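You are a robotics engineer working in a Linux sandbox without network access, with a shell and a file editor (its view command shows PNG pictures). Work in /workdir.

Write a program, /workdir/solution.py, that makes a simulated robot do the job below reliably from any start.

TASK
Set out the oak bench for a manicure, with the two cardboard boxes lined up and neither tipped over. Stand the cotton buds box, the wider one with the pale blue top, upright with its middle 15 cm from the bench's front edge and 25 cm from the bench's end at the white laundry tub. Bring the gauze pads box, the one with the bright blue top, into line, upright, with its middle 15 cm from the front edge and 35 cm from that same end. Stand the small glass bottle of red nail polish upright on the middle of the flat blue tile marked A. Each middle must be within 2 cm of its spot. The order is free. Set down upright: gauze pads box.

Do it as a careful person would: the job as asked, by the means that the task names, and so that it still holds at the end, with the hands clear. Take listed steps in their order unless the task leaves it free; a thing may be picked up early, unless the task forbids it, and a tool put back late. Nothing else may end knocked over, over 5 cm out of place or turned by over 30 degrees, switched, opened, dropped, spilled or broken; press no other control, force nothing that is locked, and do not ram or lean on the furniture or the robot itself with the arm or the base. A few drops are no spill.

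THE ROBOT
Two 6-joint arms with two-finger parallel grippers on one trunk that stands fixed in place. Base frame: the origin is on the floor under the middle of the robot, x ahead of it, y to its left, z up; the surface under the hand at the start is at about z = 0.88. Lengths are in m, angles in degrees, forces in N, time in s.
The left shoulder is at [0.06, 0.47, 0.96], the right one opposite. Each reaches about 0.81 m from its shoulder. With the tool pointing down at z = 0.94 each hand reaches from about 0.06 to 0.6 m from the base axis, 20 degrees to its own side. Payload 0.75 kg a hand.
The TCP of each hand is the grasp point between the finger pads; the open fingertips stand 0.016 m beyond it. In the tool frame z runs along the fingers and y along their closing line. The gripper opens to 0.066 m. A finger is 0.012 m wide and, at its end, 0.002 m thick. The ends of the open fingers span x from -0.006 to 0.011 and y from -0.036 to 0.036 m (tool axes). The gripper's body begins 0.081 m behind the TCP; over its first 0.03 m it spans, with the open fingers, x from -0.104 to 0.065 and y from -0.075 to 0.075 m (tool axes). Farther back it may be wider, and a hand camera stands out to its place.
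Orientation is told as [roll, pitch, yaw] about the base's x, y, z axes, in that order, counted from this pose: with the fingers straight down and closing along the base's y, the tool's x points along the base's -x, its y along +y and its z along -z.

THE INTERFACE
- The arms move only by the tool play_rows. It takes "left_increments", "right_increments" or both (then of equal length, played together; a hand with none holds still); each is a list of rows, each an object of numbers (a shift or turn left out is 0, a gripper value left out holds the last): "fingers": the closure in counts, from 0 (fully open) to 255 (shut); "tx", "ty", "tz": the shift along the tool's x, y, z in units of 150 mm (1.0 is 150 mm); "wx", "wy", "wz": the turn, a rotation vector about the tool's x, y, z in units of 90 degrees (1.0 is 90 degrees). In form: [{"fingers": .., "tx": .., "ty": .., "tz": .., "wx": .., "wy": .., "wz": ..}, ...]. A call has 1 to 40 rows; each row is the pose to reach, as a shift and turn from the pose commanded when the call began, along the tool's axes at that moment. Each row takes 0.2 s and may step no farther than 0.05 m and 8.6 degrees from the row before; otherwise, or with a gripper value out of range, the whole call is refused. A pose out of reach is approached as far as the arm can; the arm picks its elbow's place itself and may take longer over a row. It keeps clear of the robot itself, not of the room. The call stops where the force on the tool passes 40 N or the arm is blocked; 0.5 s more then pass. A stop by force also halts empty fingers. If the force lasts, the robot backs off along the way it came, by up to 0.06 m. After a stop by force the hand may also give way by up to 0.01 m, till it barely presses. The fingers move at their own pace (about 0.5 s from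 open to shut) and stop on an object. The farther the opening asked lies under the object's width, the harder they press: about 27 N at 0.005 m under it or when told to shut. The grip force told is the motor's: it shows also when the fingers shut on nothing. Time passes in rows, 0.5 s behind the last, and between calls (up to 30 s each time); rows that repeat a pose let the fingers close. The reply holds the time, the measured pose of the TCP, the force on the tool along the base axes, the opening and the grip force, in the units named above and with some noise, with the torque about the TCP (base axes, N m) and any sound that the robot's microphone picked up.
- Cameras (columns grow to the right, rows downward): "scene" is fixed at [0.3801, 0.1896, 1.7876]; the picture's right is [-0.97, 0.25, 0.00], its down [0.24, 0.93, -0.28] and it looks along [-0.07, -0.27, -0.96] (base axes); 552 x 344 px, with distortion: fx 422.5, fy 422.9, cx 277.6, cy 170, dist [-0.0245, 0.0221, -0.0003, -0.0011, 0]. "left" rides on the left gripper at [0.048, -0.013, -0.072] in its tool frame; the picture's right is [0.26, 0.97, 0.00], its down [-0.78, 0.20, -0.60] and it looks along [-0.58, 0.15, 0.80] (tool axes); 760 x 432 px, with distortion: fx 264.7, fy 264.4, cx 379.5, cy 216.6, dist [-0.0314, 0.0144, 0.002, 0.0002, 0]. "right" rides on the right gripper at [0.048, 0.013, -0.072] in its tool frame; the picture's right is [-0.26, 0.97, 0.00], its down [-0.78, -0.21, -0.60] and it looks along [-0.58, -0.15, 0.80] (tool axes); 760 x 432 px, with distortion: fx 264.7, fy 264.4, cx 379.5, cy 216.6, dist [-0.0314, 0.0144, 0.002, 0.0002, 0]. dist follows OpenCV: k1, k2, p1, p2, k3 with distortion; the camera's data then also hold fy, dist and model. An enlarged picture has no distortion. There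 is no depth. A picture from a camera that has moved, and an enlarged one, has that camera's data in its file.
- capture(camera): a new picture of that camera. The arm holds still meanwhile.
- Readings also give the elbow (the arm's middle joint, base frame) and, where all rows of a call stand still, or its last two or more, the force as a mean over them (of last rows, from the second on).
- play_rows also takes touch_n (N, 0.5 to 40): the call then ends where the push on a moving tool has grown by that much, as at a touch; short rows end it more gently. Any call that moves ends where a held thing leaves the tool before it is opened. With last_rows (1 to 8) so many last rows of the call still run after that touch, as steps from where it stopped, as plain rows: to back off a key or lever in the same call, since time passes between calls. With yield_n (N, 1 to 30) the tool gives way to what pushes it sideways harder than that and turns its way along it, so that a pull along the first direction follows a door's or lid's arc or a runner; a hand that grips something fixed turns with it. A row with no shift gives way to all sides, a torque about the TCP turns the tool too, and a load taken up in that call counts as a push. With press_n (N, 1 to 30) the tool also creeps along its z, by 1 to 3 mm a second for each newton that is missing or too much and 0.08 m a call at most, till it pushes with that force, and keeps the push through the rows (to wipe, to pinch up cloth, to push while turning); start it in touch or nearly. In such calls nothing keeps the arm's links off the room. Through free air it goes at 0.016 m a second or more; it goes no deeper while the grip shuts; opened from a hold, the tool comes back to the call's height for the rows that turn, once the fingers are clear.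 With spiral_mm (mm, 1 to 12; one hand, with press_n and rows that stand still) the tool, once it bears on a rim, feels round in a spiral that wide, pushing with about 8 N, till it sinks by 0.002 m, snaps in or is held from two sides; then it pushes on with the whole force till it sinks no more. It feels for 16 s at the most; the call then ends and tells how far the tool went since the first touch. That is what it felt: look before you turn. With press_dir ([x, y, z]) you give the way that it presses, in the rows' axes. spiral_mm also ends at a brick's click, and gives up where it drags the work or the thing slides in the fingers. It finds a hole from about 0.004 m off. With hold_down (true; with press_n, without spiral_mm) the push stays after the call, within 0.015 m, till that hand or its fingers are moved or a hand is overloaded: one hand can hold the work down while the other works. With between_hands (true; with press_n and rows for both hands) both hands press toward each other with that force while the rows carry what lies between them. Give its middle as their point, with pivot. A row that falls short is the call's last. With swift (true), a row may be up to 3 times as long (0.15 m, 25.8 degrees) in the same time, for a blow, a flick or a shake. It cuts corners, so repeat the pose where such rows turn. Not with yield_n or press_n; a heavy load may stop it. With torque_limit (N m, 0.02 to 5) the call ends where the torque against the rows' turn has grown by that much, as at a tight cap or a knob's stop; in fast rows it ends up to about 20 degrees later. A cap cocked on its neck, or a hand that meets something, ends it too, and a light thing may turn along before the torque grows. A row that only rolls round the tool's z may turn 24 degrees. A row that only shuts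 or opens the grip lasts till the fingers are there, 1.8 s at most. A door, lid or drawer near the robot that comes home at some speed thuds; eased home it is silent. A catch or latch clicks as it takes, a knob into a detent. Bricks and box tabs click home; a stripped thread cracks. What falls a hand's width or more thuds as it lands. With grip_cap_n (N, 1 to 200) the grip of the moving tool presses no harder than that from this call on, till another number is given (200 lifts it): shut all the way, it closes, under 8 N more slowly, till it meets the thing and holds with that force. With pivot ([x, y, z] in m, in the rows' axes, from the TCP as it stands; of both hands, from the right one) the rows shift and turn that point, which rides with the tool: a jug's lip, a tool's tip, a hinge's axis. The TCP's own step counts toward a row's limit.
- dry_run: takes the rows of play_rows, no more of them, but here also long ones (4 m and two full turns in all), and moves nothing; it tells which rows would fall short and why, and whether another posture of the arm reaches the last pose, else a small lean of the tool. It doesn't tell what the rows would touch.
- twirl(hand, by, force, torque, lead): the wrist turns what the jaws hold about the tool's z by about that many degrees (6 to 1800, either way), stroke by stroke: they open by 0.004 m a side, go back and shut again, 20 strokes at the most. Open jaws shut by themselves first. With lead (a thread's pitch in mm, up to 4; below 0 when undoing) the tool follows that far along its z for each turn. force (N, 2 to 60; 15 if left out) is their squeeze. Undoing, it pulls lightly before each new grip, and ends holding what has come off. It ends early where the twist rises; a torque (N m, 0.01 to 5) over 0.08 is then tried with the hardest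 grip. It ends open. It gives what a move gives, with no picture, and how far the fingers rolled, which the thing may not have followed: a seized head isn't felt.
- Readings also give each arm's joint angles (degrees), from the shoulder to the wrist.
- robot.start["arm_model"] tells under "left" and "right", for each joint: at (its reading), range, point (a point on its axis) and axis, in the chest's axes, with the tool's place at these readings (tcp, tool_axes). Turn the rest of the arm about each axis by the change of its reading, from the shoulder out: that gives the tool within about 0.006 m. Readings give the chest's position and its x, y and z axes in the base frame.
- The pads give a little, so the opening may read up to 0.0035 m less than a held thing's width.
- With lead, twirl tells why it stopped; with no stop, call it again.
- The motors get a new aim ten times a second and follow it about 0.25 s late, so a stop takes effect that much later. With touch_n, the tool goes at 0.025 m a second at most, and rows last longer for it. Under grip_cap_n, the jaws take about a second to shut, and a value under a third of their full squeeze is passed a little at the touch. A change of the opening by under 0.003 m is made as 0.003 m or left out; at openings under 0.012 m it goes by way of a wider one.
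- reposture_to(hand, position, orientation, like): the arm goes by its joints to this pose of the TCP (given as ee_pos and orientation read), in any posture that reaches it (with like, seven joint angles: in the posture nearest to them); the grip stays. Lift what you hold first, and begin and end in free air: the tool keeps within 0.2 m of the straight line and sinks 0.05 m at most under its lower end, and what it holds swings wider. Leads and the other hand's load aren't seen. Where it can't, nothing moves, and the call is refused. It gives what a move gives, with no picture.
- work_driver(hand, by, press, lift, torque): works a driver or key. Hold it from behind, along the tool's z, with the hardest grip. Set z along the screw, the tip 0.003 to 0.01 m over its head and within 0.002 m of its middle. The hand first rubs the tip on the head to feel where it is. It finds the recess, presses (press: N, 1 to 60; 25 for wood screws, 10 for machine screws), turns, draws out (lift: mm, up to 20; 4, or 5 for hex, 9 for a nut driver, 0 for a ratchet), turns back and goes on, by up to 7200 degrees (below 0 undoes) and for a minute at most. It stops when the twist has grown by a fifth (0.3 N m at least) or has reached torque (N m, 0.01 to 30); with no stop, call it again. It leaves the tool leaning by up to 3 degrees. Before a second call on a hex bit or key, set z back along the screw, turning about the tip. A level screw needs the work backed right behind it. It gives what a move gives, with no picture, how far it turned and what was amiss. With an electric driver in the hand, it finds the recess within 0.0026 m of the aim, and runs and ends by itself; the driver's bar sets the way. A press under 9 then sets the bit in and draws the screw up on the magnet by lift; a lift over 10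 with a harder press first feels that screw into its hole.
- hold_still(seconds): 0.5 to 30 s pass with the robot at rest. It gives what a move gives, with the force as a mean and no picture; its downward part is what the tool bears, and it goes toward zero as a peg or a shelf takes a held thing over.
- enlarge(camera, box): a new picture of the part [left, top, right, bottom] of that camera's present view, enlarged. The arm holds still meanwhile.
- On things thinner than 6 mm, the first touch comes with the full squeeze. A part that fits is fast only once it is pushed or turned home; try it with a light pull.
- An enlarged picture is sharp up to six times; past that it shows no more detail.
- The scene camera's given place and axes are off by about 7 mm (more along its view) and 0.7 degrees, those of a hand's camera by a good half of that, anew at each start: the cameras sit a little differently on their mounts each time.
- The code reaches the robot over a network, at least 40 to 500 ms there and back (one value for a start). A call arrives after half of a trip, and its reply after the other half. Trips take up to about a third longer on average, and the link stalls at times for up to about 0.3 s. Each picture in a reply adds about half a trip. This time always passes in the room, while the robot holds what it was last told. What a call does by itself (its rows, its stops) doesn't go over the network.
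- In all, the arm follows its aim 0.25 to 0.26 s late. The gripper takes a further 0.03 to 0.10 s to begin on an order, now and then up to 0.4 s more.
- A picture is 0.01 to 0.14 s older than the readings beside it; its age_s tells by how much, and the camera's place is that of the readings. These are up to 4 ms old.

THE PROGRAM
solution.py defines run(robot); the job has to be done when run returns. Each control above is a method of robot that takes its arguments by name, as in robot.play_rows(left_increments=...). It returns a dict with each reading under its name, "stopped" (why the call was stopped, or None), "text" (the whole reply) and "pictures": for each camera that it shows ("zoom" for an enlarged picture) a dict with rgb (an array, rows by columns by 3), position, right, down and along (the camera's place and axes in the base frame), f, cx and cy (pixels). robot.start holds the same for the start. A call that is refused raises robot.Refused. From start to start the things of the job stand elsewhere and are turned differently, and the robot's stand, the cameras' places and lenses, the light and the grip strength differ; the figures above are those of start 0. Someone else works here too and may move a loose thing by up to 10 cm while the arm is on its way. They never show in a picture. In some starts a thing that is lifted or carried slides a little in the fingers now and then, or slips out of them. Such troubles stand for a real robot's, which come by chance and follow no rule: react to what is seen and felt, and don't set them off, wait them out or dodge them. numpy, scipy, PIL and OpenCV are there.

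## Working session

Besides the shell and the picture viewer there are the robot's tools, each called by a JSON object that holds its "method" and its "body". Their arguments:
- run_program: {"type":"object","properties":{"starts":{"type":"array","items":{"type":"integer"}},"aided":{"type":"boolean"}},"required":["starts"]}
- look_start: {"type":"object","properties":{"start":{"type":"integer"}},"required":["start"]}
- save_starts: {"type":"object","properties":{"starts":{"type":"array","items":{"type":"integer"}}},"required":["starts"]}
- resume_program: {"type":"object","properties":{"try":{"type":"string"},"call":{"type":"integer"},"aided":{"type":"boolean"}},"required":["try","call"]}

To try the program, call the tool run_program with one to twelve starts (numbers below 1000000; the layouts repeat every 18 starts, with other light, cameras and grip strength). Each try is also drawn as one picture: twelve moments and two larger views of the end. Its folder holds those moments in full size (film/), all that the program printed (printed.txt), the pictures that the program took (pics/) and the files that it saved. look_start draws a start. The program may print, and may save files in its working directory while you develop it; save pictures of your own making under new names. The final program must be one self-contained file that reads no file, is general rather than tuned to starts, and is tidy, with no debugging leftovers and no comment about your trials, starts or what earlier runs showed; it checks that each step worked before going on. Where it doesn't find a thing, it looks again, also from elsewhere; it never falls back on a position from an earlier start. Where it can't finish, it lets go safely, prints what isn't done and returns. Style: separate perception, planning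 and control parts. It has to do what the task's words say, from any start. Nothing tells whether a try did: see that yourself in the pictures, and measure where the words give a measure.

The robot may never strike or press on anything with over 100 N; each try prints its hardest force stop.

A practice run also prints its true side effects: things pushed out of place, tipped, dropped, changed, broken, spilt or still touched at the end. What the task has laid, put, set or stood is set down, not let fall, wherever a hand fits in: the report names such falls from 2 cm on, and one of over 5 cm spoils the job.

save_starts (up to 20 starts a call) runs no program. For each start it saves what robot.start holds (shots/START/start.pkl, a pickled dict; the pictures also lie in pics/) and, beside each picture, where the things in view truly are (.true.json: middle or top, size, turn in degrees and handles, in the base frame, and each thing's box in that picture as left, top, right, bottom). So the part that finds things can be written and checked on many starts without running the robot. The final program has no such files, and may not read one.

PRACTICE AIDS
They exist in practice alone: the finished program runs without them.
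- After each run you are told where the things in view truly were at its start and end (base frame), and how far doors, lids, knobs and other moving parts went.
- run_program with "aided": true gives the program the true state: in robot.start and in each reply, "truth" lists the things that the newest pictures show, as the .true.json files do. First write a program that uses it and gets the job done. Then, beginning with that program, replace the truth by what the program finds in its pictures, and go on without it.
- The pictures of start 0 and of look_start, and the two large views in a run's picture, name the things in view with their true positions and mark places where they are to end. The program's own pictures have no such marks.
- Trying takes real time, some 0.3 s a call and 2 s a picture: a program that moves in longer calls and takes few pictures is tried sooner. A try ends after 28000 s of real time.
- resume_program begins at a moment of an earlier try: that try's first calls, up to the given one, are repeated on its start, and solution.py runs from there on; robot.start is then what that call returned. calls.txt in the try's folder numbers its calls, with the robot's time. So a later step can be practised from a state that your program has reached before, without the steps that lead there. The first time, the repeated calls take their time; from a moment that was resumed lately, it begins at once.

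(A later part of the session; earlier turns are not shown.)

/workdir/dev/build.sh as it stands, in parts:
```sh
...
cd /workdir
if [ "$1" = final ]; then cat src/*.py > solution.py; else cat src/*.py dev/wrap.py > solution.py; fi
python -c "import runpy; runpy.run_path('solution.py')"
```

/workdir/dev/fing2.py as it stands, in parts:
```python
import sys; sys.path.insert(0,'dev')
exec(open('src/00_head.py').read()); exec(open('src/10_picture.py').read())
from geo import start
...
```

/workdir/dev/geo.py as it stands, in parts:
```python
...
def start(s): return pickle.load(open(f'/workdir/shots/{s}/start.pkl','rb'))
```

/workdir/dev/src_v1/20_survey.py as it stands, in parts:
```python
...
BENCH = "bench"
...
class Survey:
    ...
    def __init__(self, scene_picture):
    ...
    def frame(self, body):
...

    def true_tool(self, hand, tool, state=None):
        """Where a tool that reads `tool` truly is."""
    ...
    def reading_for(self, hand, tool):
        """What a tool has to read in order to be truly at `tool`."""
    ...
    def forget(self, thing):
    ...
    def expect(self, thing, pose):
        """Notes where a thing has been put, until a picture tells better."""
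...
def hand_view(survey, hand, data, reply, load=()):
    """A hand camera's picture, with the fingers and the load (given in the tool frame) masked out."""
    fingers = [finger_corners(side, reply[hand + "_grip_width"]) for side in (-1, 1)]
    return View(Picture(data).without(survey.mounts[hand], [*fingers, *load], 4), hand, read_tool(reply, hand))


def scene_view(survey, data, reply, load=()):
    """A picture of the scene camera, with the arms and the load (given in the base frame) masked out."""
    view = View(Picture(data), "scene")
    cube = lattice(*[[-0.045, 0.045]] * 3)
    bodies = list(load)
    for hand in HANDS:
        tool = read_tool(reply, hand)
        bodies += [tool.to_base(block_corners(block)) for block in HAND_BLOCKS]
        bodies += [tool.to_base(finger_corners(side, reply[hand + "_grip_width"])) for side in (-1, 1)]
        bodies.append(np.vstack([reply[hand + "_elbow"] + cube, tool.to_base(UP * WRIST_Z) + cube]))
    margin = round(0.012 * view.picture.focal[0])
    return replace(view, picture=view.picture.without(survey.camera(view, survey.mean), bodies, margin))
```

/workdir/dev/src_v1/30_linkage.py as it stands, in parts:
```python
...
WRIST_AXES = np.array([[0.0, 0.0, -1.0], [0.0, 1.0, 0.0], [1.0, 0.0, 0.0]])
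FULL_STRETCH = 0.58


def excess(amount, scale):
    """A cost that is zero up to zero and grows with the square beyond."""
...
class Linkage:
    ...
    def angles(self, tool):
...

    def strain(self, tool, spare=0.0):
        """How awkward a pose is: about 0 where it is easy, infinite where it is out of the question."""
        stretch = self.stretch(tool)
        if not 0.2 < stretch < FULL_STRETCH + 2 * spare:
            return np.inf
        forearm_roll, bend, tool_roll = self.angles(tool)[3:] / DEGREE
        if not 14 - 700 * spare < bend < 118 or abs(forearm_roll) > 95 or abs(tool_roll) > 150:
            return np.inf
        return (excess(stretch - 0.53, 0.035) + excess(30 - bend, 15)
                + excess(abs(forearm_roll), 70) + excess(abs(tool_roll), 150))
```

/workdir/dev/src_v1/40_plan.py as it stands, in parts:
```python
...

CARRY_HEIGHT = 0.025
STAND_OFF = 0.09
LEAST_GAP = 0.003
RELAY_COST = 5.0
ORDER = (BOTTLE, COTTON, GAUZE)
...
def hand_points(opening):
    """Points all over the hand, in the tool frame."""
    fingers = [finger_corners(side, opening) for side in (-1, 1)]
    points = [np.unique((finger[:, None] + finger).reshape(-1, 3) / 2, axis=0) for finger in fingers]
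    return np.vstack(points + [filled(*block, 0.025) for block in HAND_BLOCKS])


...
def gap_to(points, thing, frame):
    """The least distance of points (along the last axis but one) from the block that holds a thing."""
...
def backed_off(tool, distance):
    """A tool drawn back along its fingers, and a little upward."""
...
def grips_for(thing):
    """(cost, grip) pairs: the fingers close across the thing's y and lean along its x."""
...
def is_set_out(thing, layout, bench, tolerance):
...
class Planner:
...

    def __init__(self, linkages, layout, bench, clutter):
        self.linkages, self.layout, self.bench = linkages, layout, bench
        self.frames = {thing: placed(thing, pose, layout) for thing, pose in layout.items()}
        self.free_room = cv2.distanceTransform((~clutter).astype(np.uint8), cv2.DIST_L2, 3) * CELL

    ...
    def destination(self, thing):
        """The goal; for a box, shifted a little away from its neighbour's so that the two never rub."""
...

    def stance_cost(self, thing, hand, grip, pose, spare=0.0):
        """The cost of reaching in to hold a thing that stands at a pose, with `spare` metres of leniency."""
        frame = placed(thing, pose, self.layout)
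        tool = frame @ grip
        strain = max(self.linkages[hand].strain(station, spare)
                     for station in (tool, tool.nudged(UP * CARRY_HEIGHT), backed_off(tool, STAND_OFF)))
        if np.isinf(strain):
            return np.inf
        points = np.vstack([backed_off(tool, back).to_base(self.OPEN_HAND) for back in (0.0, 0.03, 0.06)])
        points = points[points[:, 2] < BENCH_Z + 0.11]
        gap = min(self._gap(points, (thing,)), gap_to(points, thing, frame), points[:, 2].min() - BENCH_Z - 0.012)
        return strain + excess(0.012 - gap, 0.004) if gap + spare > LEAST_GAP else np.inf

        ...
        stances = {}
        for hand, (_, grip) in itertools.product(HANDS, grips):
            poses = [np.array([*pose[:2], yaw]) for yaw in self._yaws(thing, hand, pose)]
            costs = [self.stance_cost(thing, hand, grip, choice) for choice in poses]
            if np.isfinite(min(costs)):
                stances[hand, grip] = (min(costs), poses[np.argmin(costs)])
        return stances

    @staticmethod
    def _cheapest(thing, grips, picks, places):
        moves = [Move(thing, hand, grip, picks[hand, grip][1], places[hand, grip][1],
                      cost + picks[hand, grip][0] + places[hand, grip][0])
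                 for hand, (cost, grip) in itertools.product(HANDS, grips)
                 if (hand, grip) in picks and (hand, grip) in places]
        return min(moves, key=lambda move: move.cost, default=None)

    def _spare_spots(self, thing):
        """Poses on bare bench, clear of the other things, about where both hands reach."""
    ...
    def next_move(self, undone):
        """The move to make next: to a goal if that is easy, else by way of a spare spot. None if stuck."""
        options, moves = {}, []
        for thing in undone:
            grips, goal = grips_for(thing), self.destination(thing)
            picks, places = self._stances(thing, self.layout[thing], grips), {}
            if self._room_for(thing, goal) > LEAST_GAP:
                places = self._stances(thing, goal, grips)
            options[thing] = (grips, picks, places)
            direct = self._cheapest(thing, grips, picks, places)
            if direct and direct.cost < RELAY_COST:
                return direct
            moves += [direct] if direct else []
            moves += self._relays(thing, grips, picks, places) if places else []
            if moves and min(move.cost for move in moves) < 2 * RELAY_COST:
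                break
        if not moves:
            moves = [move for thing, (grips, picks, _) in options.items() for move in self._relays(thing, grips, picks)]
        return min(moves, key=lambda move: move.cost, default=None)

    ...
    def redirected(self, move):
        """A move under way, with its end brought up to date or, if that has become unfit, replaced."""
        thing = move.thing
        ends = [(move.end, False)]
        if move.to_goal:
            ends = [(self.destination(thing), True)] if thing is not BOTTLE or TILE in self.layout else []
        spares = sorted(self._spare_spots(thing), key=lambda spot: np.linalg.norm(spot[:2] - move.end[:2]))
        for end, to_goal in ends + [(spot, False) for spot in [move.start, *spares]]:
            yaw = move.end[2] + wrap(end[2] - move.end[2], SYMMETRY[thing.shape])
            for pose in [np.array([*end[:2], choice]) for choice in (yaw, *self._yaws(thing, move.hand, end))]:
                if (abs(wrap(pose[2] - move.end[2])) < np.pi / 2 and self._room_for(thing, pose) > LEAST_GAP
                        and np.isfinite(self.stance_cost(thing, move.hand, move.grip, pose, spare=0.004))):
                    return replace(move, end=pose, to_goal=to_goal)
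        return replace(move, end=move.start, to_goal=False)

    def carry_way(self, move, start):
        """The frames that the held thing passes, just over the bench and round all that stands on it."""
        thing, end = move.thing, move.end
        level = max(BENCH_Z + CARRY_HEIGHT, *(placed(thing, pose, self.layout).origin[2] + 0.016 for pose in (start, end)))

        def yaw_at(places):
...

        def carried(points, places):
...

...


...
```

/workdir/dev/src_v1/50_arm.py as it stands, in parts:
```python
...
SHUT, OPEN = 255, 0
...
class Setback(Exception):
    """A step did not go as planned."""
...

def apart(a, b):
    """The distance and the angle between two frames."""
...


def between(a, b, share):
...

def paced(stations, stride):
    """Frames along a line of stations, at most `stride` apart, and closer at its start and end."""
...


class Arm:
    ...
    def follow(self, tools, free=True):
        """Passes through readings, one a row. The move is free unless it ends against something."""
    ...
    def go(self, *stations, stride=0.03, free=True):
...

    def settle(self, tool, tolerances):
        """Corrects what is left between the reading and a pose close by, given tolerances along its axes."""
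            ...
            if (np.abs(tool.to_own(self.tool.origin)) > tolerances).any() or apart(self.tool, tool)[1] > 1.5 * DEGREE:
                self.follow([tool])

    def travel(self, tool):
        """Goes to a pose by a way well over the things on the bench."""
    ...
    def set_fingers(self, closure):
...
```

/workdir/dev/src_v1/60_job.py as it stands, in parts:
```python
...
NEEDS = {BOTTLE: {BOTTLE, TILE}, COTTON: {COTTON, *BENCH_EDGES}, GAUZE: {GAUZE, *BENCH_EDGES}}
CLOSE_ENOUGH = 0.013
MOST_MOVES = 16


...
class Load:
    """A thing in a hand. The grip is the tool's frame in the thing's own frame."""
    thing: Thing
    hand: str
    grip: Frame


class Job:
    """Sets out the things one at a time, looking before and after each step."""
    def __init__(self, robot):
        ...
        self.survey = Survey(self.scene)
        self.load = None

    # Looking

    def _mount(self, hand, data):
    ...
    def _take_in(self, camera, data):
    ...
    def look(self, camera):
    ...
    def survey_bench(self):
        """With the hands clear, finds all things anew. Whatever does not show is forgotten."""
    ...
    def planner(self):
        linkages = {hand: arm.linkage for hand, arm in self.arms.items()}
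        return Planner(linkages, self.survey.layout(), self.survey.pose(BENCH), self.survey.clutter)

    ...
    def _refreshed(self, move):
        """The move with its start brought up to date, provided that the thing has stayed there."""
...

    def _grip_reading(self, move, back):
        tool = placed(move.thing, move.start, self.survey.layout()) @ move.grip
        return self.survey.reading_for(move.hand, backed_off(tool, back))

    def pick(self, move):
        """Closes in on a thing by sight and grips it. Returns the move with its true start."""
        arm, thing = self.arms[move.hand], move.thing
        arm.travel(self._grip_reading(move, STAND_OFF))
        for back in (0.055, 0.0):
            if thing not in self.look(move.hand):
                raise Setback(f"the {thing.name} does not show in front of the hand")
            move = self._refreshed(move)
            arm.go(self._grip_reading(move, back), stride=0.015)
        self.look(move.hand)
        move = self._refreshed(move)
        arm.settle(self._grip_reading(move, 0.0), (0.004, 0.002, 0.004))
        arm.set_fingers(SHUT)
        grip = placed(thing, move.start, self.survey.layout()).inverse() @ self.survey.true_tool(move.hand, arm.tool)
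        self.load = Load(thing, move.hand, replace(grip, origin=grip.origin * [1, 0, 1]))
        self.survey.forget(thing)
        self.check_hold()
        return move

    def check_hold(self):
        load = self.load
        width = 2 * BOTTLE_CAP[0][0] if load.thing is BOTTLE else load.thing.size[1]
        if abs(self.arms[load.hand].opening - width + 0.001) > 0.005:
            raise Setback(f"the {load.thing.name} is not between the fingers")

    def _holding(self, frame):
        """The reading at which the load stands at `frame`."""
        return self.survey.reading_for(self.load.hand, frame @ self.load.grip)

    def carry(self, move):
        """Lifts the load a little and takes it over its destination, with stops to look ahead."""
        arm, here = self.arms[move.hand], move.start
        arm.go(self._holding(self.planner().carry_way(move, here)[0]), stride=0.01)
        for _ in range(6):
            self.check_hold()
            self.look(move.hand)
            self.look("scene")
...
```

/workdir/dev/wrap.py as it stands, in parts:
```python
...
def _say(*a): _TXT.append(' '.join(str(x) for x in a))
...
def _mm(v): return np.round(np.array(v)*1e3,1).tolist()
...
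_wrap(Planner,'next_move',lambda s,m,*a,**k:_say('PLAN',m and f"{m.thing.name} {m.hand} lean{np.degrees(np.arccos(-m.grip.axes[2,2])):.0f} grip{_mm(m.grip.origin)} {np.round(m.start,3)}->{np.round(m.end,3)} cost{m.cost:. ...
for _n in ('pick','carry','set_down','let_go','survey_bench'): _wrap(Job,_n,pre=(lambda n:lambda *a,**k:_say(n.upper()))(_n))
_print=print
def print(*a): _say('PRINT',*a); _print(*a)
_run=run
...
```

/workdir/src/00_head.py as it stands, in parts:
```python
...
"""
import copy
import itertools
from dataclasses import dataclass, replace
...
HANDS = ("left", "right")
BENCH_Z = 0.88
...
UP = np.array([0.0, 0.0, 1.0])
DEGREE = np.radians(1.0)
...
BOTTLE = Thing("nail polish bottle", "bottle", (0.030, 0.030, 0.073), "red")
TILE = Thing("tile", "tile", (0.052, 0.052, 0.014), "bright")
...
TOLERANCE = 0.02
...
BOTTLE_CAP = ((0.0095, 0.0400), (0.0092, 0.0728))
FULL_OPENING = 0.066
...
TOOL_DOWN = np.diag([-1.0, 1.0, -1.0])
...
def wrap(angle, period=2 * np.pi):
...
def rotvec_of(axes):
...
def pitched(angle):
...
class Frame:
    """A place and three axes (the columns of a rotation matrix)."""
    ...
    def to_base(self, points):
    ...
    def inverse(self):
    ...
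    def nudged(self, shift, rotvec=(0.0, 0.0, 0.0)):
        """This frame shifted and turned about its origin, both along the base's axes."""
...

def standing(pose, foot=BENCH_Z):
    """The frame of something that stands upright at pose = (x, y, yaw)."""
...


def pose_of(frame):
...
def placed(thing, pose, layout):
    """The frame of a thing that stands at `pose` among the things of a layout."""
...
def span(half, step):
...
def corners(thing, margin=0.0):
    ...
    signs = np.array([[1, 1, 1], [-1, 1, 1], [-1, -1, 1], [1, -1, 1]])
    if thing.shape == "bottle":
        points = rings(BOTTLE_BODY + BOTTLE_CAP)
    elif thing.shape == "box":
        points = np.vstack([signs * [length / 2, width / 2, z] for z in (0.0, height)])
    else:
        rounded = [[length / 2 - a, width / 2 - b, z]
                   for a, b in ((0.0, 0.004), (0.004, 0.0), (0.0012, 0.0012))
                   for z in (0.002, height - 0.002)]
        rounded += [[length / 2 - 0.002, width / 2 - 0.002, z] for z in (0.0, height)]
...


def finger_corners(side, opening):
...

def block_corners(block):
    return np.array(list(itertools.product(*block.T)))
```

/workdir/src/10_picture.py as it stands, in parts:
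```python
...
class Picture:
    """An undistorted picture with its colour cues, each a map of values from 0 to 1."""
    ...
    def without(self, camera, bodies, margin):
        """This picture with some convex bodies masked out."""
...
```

```bash
cd /workdir && python - <<'EOF'
import re
# ---- linkage
s=open('src/30_linkage.py').read()
a=s.index('    def strain(self')
s=s[:a]+'''    def strain(self, tool, lenient=False):
        """How awkward a pose is: about 0 where it is easy, infinite where it is out of the question."""
        stretch = self.stretch(tool)
        most_stretch, least_bend = (0.588, 11) if lenient else (0.58, 14)
        if not 0.2 < stretch < most_stretch:
            return np.inf
        forearm_roll, bend, tool_roll = self.angles(tool)[3:] / DEGREE
        if not least_bend < bend < 118 or abs(forearm_roll) > 95 or abs(tool_roll) > 150:
            return np.inf
        return (excess(stretch - 0.53, 0.035) + excess(30 - bend, 15)
                + excess(abs(forearm_roll), 70) + excess(abs(tool_roll), 150))
'''
s=s.replace("FULL_STRETCH = 0.58\n","")
open('src/30_linkage.py','w').write(s)

# ---- plan
s=open('src/40_plan.py').read()
s=s.replace("CARRY_HEIGHT = 0.025\n","CARRY_HEIGHT = 0.02\nOVER_TILE = TILE.size[2] + 0.011\n")
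s=s.replace('''    if thing.shape == "bottle":
        leans, offsets, height = np.arange(15, 61, 5), [0.0], 0.059
    else:
        leans, offsets, height = np.arange(0, 51, 7), span(0.033, 0.011), thing.size[2] - 0.022
    return [(excess(lean, 45) + excess(abs(offset), 0.014),
             Frame(np.array([offset, 0.0, height]), pitched(-lean * DEGREE) @ TOOL_DOWN))
            for lean in leans for offset in offsets]
''','''    if thing.shape == "bottle":
        holds = [(lean, 0.0, 0.062 - 0.0002 * lean) for lean in range(15, 61, 5)]
    else:
        holds = [(lean, offset, thing.size[2] - 0.022) for lean in range(0, 51, 7) for offset in span(0.033, 0.011)]
    return [(excess(lean, 45) + excess(abs(offset), 0.014),
             Frame(np.array([offset, 0.0, height]), pitched(-lean * DEGREE) @ TOOL_DOWN))
            for lean, offset, height in holds]
''')
s=s.replace('''    def __init__(self, linkages, layout, bench, clutter):
        self.linkages, self.layout, self.bench = linkages, layout, bench
''','''    def __init__(self, linkages, layout, bench, clutter, failures):
        self.linkages, self.layout, self.bench, self.failures = linkages, layout, bench, failures
''')
s=s.replace('''    def stance_cost(self, thing, hand, grip, pose, spare=0.0):
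        """The cost of reaching in to hold a thing that stands at a pose, with `spare` metres of leniency."""''',
'''    def stance_cost(self, thing, hand, grip, pose, lenient=False):
        """The cost of reaching in to hold a thing that stands at a pose."""''')
s=s.replace("strain(station, spare)","strain(station, lenient)").replace("if gap + spare > LEAST_GAP else np.inf","if gap > (0.0 if lenient else LEAST_GAP) else np.inf").replace("spare=0.004","lenient=True")
s=s.replace('''    @staticmethod
    def _cheapest(''','''    def _fresh_grips(self, thing):
        """The thing's grips, with those made dearer that have already failed where it now stands."""
        failed = [move.grip for move in self.failures
                  if move.thing is thing and np.linalg.norm(move.start[:2] - self.layout[thing][:2]) < 0.015]
        return [(cost + sum(apart(grip, other)[1] < 9 * DEGREE for other in failed), grip)
                for cost, grip in grips_for(thing)]

    @staticmethod
    def _cheapest(''')
s=s.replace("grips, goal = grips_for(thing), self.destination(thing)","grips, goal = self._fresh_grips(thing), self.destination(thing)")
s=s.replace('''    def carry_way(self, move, start):
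        """The frames that the held thing passes, just over the bench and round all that stands on it."""
        thing, end = move.thing, move.end
        level = max(BENCH_Z + CARRY_HEIGHT, *(placed(thing, pose, self.layout).origin[2] + 0.016 for pose in (start, end)))
''','''    def resting_place(self, thing, frame):
        """Where to put down a thing held at `frame` without more ado: right there, but not on the tile's edge."""
        pose = pose_of(frame)
        if thing is BOTTLE and TILE in self.layout and frame.origin[2] > BENCH_Z + TILE.size[2] / 2:
            if gap_to(standing(pose).origin[None], TILE, self.frames[TILE]) < BOTTLE.size[0] / 2 + LEAST_GAP:
                pose[:2] = self.layout[TILE][:2]
        return pose

    def carry_way(self, move, start):
        """The frames that the held thing passes, just over the bench and round all that stands on it."""
        thing, end = move.thing, move.end
        level = BENCH_Z + (OVER_TILE if thing is BOTTLE else CARRY_HEIGHT)
''')
s+='''

def next_leg(thing, way):
    """A way up to its next stop. Stops lie close where a bottle that had slid down would push the tile."""
    stops = (0.0, 0.024, 0.040, 0.056, 0.15, 0.27) if thing is BOTTLE else (0.0, 0.05, 0.16, 0.27)
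    steps = [apart(a, b)[0] for a, b in zip(way, way[1:])]
    left = np.append(np.cumsum(steps[::-1])[::-1], 0.0)
    stop = max((stop for stop in stops if stop < left[0] - 0.007), default=0.0)
    last = np.argmax(left <= stop)
    return [*way[1:last], between(way[last - 1], way[last], (left[last - 1] - stop) / steps[last - 1])]
'''
open('src/40_plan.py','w').write(s)

# ---- move apart/between to geometry
s=open('src/50_arm.py').read()
a,b=s.index('def apart('),s.index('def paced(')
geo=s[a:b]; s=s[:a]+s[b:]
s=s.replace('''    def settle(self, tool, tolerances):''','''    def settle(self, tool, tolerances, free=True):''').replace("                self.follow([tool])\n","                self.follow([tool], free)\n")
open('src/50_arm.py','w').write(s)
s=open('src/00_head.py').read()
s=s.replace("def standing(",geo+"def standing(").replace("import copy\n","import contextlib\nimport copy\n")
open('src/00_head.py','w').write(s)

# ---- job
s=open('src/60_job.py').read()
s=s.replace("MOST_MOVES = 16\n","MOST_SLIDE = 0.007\nHOVER = 0.008\nMOST_MOVES = 24\n")
s=s.replace('''    """A thing in a hand. The grip is the tool's frame in the thing's own frame."""
    thing: Thing
    hand: str
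    grip: Frame
''','''    """A thing in a hand, with the tool's frame in the thing's own frame as taken and as last seen."""
    thing: Thing
    hand: str
    taken: Frame
    grip: Frame
''')
s=s.replace("        self.load = None\n\n    # Looking","        self.load = None\n        self.failures = []\n\n    # Looking")
s=s.replace("self.survey.pose(BENCH), self.survey.clutter)","self.survey.pose(BENCH), self.survey.clutter, self.failures)")
a=s.index("    def _grip_reading(")
s=s[:a]+'''    def _grip_reading(self, move, back):
        tool = placed(move.thing, move.start, self.survey.layout()) @ move.grip
        return self.survey.reading_for(move.hand, backed_off(tool, back))

    def _sighted(self, move):
        """The move brought up to date with a look from its hand."""
        if not any(move.thing in self.look(move.hand) for _ in range(2)):
            raise Setback(f"the {move.thing.name} does not show in front of the hand")
        return self._refreshed(move)

    def close_in(self, move):
        """Brings the open fingers round a thing by sight. Returns the move with its true start."""
        arm = self.arms[move.hand]
        arm.travel(self._grip_reading(move, STAND_OFF))
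        move = self._sighted(move)
        for _ in range(4):
            aim = self._grip_reading(move, 0.055)
            arm.go(aim, stride=0.015)
            move = self._sighted(move)
            if apart(aim, self._grip_reading(move, 0.055))[0] < 0.005:
                break
        else:
            raise Setback(f"the {move.thing.name} does not stay in its place")
        arm.go(self._grip_reading(move, 0.0), stride=0.015)
        self.look(move.hand)
        move = self._refreshed(move)
        arm.settle(self._grip_reading(move, 0.0), (0.004, 0.002, 0.004))
        return move

    def grasp(self, move):
        arm, thing = self.arms[move.hand], move.thing
        arm.set_fingers(SHUT)
        grip = placed(thing, move.start, self.survey.layout()).inverse() @ self.survey.true_tool(move.hand, arm.tool)
        grip = replace(grip, origin=grip.origin * [1, 0, 1])
        self.load = Load(thing, move.hand, grip, grip)
        self.survey.forget(thing)
        self._feel_load()

    def _feel_load(self):
        load = self.load
        width = 2 * BOTTLE_CAP[0][0] if load.thing is BOTTLE else load.thing.size[1]
        if abs(self.arms[load.hand].opening - width + 0.002) > 0.006:
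            self.load = None
            raise Setback(f"the {load.thing.name} is not between the fingers")

    def _see_load(self):
        """Looks how the load sits in the fingers, and past it. Tells whether it sits as it was taken."""
        self._feel_load()
        load, mount = self.load, self.survey.mounts[self.load.hand]
        data = self.rig.picture(load.hand)
        picture = Picture(data)
        if load.thing is BOTTLE:
            picture = picture.without(mount, both_fingers(self.arms[load.hand].opening), 3)
        grip = grip_in_view(picture, mount, load.thing, load.taken)
        self.load = replace(load, grip=grip or load.grip)
        self._take_in(load.hand, data)
        return grip is not None and apart(grip, load.taken)[0] < MOST_SLIDE

    def _load_frame(self):
        load = self.load
        return self.survey.true_tool(load.hand, self.arms[load.hand].tool) @ load.grip.inverse()

    def _holding(self, frame):
        """The reading at which the load stands at `frame`."""
        return self.survey.reading_for(self.load.hand, frame @ self.load.grip)

    def carry(self, move):
        """Lifts the load a little and takes it over its destination, which it returns.

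        At each stop on the way it looks at the load and at what lies ahead.
        """
        arm, here = self.arms[move.hand], move.start
        leg = self.planner().carry_way(move, here)[:1]
        for _ in range(14):
            arm.go(*map(self._holding, leg), stride=0.015)
            arm.settle(self._holding(leg[-1]), (0.004, 0.004, 0.004), free=False)
            here = pose_of(leg[-1])
            if not self._see_load():
                raise Setback(f"the {move.thing.name} no longer shows where the fingers took it")
            if np.linalg.norm(here[:2] - move.end[:2]) > 0.045:
                self.look("scene")
            planner = self.planner()
            move = planner.redirected(move)
            if np.linalg.norm(here[:2] - move.end[:2]) < 0.008:
                return move.end
            leg = next_leg(move.thing, planner.carry_way(move, here))
        raise Setback(f"the place for the {move.thing.name} keeps changing")

    def set_down(self, pose):
        """Lowers the load at a pose close by until it is borne, and lets go."""
        load, arm = self.load, self.arms[self.load.hand]
        now, rest = self._load_frame(), placed(load.thing, pose, self.survey.layout())
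        if apart(now, rest)[0] > HOVER:
            hover = rest.nudged(UP * HOVER)
            raised = now.nudged(UP * max(0.0, hover.origin[2] - now.origin[2]))
            arm.go(self._holding(raised), self._holding(hover), stride=0.008, free=False)
            self._see_load()
            if self._load_frame().origin[2] > rest.origin[2] + 0.003:
                arm.settle(self._holding(hover), (0.004, 0.003, 0.004), free=False)
        for depth in (0.003, 0.006):
            arm.go(self._holding(rest.nudged(-UP * depth)), stride=0.004, free=False)
            self._feel_load()
            if self._load_frame().origin[2] < rest.origin[2] + 0.002:
                break
        self.survey.expect(load.thing, pose)
        self.load = None
        arm.set_fingers(OPEN)

    def clear_hands(self):
        """Sets down whatever is still held, opens the fingers and draws them back from the bench."""
        if self.load:
            with contextlib.suppress(Setback):
                self.set_down(self.planner().resting_place(self.load.thing, self._load_frame()))
            self.load = None
        for arm in self.arms.values():
            if arm.opening < FULL_OPENING - 0.003:
                arm.set_fingers(OPEN)
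            if arm.tool.origin[2] < BENCH_Z + 0.12:
                arm.go(backed_off(arm.tool, STAND_OFF), stride=0.015)

    # The whole job

    def undone(self, tolerance):
        layout, bench = self.survey.layout(), self.survey.pose(BENCH)
        return [thing for thing in ORDER if not is_set_out(thing, layout, bench, tolerance)]

    def make(self, move):
        try:
            move = self.close_in(move)
            self.grasp(move)
            self.set_down(self.carry(move))
        except Setback:
            self.failures.append(move)
            raise

    def do(self):
        pictures = self.rig.robot.start["pictures"]
        for hand in HANDS:
            self.survey.mounts[hand] = self._mount(hand, pictures[hand])
        for camera in ("scene", *HANDS):
            self._take_in(camera, pictures[camera])
        for moves_left in range(MOST_MOVES, -1, -1):
            try:
                self.clear_hands()
                self.survey_bench()
                ready = [thing for thing in self.undone(CLOSE_ENOUGH) if self.survey.known >= NEEDS[thing]]
                move = self.planner().next_move(ready) if moves_left else None
                if move is None:
                    break
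                self.make(move)
            except Setback as setback:
                print(f"Setback: {setback}.")
        for thing in self.undone(TOLERANCE):
            print(f"Not done: the {thing.name} is not on its spot.")


def run(robot):
    Job(robot).do()
'''
open('src/60_job.py','w').write(s)

s=open('src/00_head.py').read()
s=s.replace('''def block_corners(''','''def both_fingers(opening):
    return [finger_corners(side, opening) for side in (-1, 1)]


def block_corners(''')
open('src/00_head.py','w').write(s)
s=open('src/20_survey.py').read()
s=s.replace('''    fingers = [finger_corners(side, reply[hand + "_grip_width"]) for side in (-1, 1)]
''','''    fingers = both_fingers(reply[hand + "_grip_width"])
''').replace('''[tool.to_base(finger_corners(side, reply[hand + "_grip_width"])) for side in (-1, 1)]''','''[tool.to_base(finger) for finger in both_fingers(reply[hand + "_grip_width"])]''')
open('src/20_survey.py','w').write(s)
s=open('src/40_plan.py').read()
s=s.replace('''    fingers = [finger_corners(side, opening) for side in (-1, 1)]
    points = [np.unique((finger[:, None] + finger).reshape(-1, 3) / 2, axis=0) for finger in fingers]
''','''    points = [np.unique((finger[:, None] + finger).reshape(-1, 3) / 2, axis=0) for finger in both_fingers(opening)]
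''')
open('src/40_plan.py','w').write(s)

s=open('dev/wrap.py').read()
s=s.replace("('pick','carry','set_down','let_go','survey_bench')","('close_in','grasp','carry','set_down','clear_hands','survey_bench')")
s=s.replace("_print=print\n","""_giv=grip_in_view
def grip_in_view(p,c,t,g):
    r=_giv(p,c,t,g); _say('  HOLD',r and f"{_mm(r.origin-g.origin)} {np.round(rotvec_of(r.axes@g.axes.T)/DEGREE,1).tolist()}"); return r
_print=print
""")
open('dev/wrap.py','w').write(s)
EOF
cat dev/t3.py; cd dev; for v in "0.0140, 0.0005), (0.0150, 0.0030), (0.0150, 0.0270), (0.0135, 0.0305), (0.0100, 0.0330" "0.0145, 0.0000), (0.0150, 0.0010), (0.0150, 0.0270), (0.0135, 0.0305), (0.0100, 0.0330" "0.0140, 0.0005), (0.0150, 0.0030), (0.0150, 0.0255), (0.0135, 0.0290), (0.0100, 0.0315" "0.0145, 0.0000), (0.0150, 0.0010), (0.0150, 0.0260), (0.0135, 0.0295), (0.0100, 0.0320"; do sed -i "s/^BOTTLE_BODY = .*/BOTTLE_BODY = (($v))/" ../src/00_head.py; echo $v;  python held3.py 008_start0 008_start6 009_start2 009_start3 009_start4 009_start8 009_start11 009_start16 | grep ' b ' | grep -v 'start8 1[02]' | sed 's/[][]/ /g' | awk '{x+=$6;z+=$8;zz+=$8*$8;p+=$10;n++} END{print x/n,z/n,sqrt(zz/n),p/n,n}'; done
```

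```text
from lib import *
def links(d):
    chest=Frame(np.array(d['chest position']),np.array(d['chest axes']).T)
    return {h:Linkage(d['arm_model'][h],chest) for h in HANDS}
def lean(g): return np.degrees(np.arccos(-g.axes[2,2]))
if __name__=='__main__':
  for s in (map(int,sys.argv[1:]) if len(sys.argv)>1 else range(18)):
    d=start(s); L=links(d); T=tposes(s); bench=T.pop(BENCH); t0=time.time()
    S=Survey(Picture(d['pictures']['scene'])); pin(S,s); S.take_in(scene_view(S,d['pictures']['scene'],d))
    out=[]
    for k in range(8):
        undone=[t for t in ORDER if not is_set_out(t,T,bench,.012)]
        if not undone: break
        P=Planner(L,dict(T),bench,S.clutter); m=P.next_move(undone)
        if m is None: out.append('STUCK'); break
        way=P.carry_way(m,m.start)
        pts=np.vstack([thing_points(m.thing),m.grip.to_base(hand_points(m.thing.size[1]))])
        gap=min(P._gap(f.to_base(pts),(m.thing,)) for f in way); st=max(L[m.hand].strain(f@m.grip) for f in way)
        out.append(f"{short([m.thing])}{m.hand[0].upper()} l{lean(m.grip):.0f} o{m.grip.origin[0]*1e3:.0f} c{m.cost:.1f} g{gap*1e3:.0f} s{st:.1f}"+('' if m.to_goal else f' via({m.end[0]:.2f},{m.end[1]:.2f})'))
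        T[m.thing]=m.end
    print(s,' | '.join(out),f'{time.time()-t0:.1f}s')
0.0140, 0.0005), (0.0150, 0.0030), (0.0150, 0.0270), (0.0135, 0.0305), (0.0100, 0.0330
0.566667 -1.07143 1.56403 -0.657143 21
0.0145, 0.0000), (0.0150, 0.0010), (0.0150, 0.0270), (0.0135, 0.0305), (0.0100, 0.0330
0.528571 -0.942857 1.54149 -1.46667 21
0.0140, 0.0005), (0.0150, 0.0030), (0.0150, 0.0255), (0.0135, 0.0290), (0.0100, 0.0315
0.366667 0.309524 1.21831 -0.138095 21
0.0145, 0.0000), (0.0150, 0.0010), (0.0150, 0.0260), (0.0135, 0.0295), (0.0100, 0.0320
0.533333 -0.0285714 1.17271 -1.00952 21
```

```bash
cd /workdir/dev && sed -i "s/^BOTTLE_BODY = .*/BOTTLE_BODY = ((0.0140, 0.0005), (0.0150, 0.0030), (0.0150, 0.0260), (0.0135, 0.0292), (0.0100, 0.0318))/" ../src/00_head.py && sed -i '/grip_in_view.info = /d' ../src/10_picture.py && sed -i 's/Planner(L,dict(T),bench,S.clutter)/Planner(L,dict(T),bench,S.clutter,[])/' t3.py && python t3.py && for r in 009_start8 009_start16 009_start2; do python rp.py $r | grep -o 'b:[^ ]*' | tr '\n' ' '; echo; done; ./build.sh
```

```text
0 bR l40 o0 c1.5 g11 s0.3 | cR l35 o0 c1.7 g43 s0.7 | gL l42 o0 c2.7 g13 s0.9 0.8s
1 bR l30 o0 c0.5 g11 s0.1 | cR l35 o0 c2.4 g12 s1.1 | gL l42 o0 c2.6 g13 s0.8 0.7s
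2 bR l25 o0 c0.4 g11 s0.1 | cR l28 o0 c1.2 g18 s0.5 | gR l28 o0 c1.4 g13 s0.6 0.8s
3 bR l30 o0 c0.4 g11 s0.0 | cR l21 o0 c1.1 g34 s0.4 | gL l49 o0 c4.7 g13 s2.2 0.7s
4 bR l50 o0 c3.0 g11 s1.0 | cR l35 o0 c2.1 g46 s0.8 | gL l42 o0 c2.6 g13 s0.9 0.7s
5 bR l35 o0 c0.6 g11 s0.0 | cR l28 o0 c1.4 g60 s0.5 | gL l42 o0 c2.7 g13 s0.9 0.6s
6 bR l20 o0 c0.3 g11 s0.0 | cR l28 o-33 c7.7 g10 s1.2 | gL l42 o0 c2.5 g13 s0.8 1.0s
7 bR l35 o0 c0.7 g11 s0.1 | cR l42 o0 c3.0 g42 s1.1 | gL l35 o0 c1.6 g13 s0.7 0.6s
8 bL l50 o0 c1.9 g11 s0.3 | cL l14 o0 c3.8 g47 s0.2 via(0.31,0.00) | cR l14 o0 c0.5 g195 s0.1 | gL l21 o0 c1.0 g13 s0.4 1.9s
9 bR l35 o0 c0.6 g11 s0.0 | cR l21 o0 c1.0 g32 s0.4 | gL l49 o0 c4.7 g13 s2.2 0.6s
10 bR l40 o0 c1.3 g11 s0.2 | cR l42 o0 c2.5 g43 s0.9 | gL l42 o0 c2.7 g13 s0.9 0.6s
11 bR l30 o0 c6.8 g95 s0.1 via(0.50,-0.08) | bL l55 o0 c3.6 g11 s1.2 | cL l21 o0 c4.3 g30 s0.2 via(0.36,0.00) | cR l21 o0 c0.7 g151 s0.3 | gL l42 o0 c2.4 g13 s0.9 2.8s
12 bR l40 o0 c1.3 g11 s0.3 | cR l42 o0 c2.9 g27 s1.1 | gL l35 o0 c1.5 g13 s0.6 0.7s
13 bR l40 o0 c1.6 g11 s0.4 | cR l35 o0 c1.9 g53 s0.7 | gL l42 o0 c2.7 g13 s0.9 0.6s
14 bR l40 o0 c1.1 g11 s0.1 | cR l35 o0 c1.7 g17 s0.7 | gL l42 o0 c2.5 g13 s0.8 0.6s
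15 bR l35 o0 c0.7 g11 s0.0 | cR l35 o0 c2.5 g44 s1.2 | gL l42 o0 c2.7 g13 s0.9 0.7s
16 bL l50 o0 c1.7 g11 s0.5 | cL l35 o11 c4.8 g19 s2.0 | gL l21 o0 c1.0 g13 s0.4 0.7s
17 bR l20 o0 c0.2 g11 s0.0 | cR l28 o0 c1.4 g35 s0.5 | gL l49 o0 c4.7 g13 s2.2 0.6s
b:55/57/57(nan,nan) b:30/39/39(2,-4) b:26/27/40(1,-4) b:29/29/40(2,-3) b:27/29/40(2,-4) b:54/58/58(5,0) b:36/41/57(4,-2) b:25/27/40(4,-3) b:24/29/40(4,-3) b:30/39/39(2,-2) b:41/41/41(3,-2) b:35/35/41(4,-2) b:20/20/39(4,-2) b:38/40/40(4,-2) b:29/39/39(2,-2) b:41/41/41(3,-2) b:36/40/40(3,-2) b:VACATED b:32/40/40(6,-1) b:29/39/39(3,-3) b:28/39/39(3,-3) 
b:31/31/57(nan,nan) b:35/39/39(2,-1) b:39/43/57(6,2) b:28/30/41(6,2) b:31/31/40(5,3) b:26/38/38(4,6) b:36/36/57(3,5) b:36/36/41(3,5) b:24/25/39(3,5) b:19/19/41(3,5) b:26/38/38(3,5) b:25/39/39(2,5) b:25/38/38(3,5) b:26/38/38(2,5) 
b:17/18/56(nan,nan) b:31/38/38(3,-3) b:54/57/57(3,-3) b:53/56/56(2,-3) b:39/41/41(3,-4) b:31/38/38(1,-2) b:22/26/56(1,-2) b:31/38/38(1,-2) b:31/38/38(1,-2) b:28/39/39(1,-2) b:28/39/39(2,-2) b:24/24/41(2,-2) b:30/39/39(2,-1) b:23/23/40(2,-1) b:31/38/38(2,-1) b:29/39/39(2,-1) 
```

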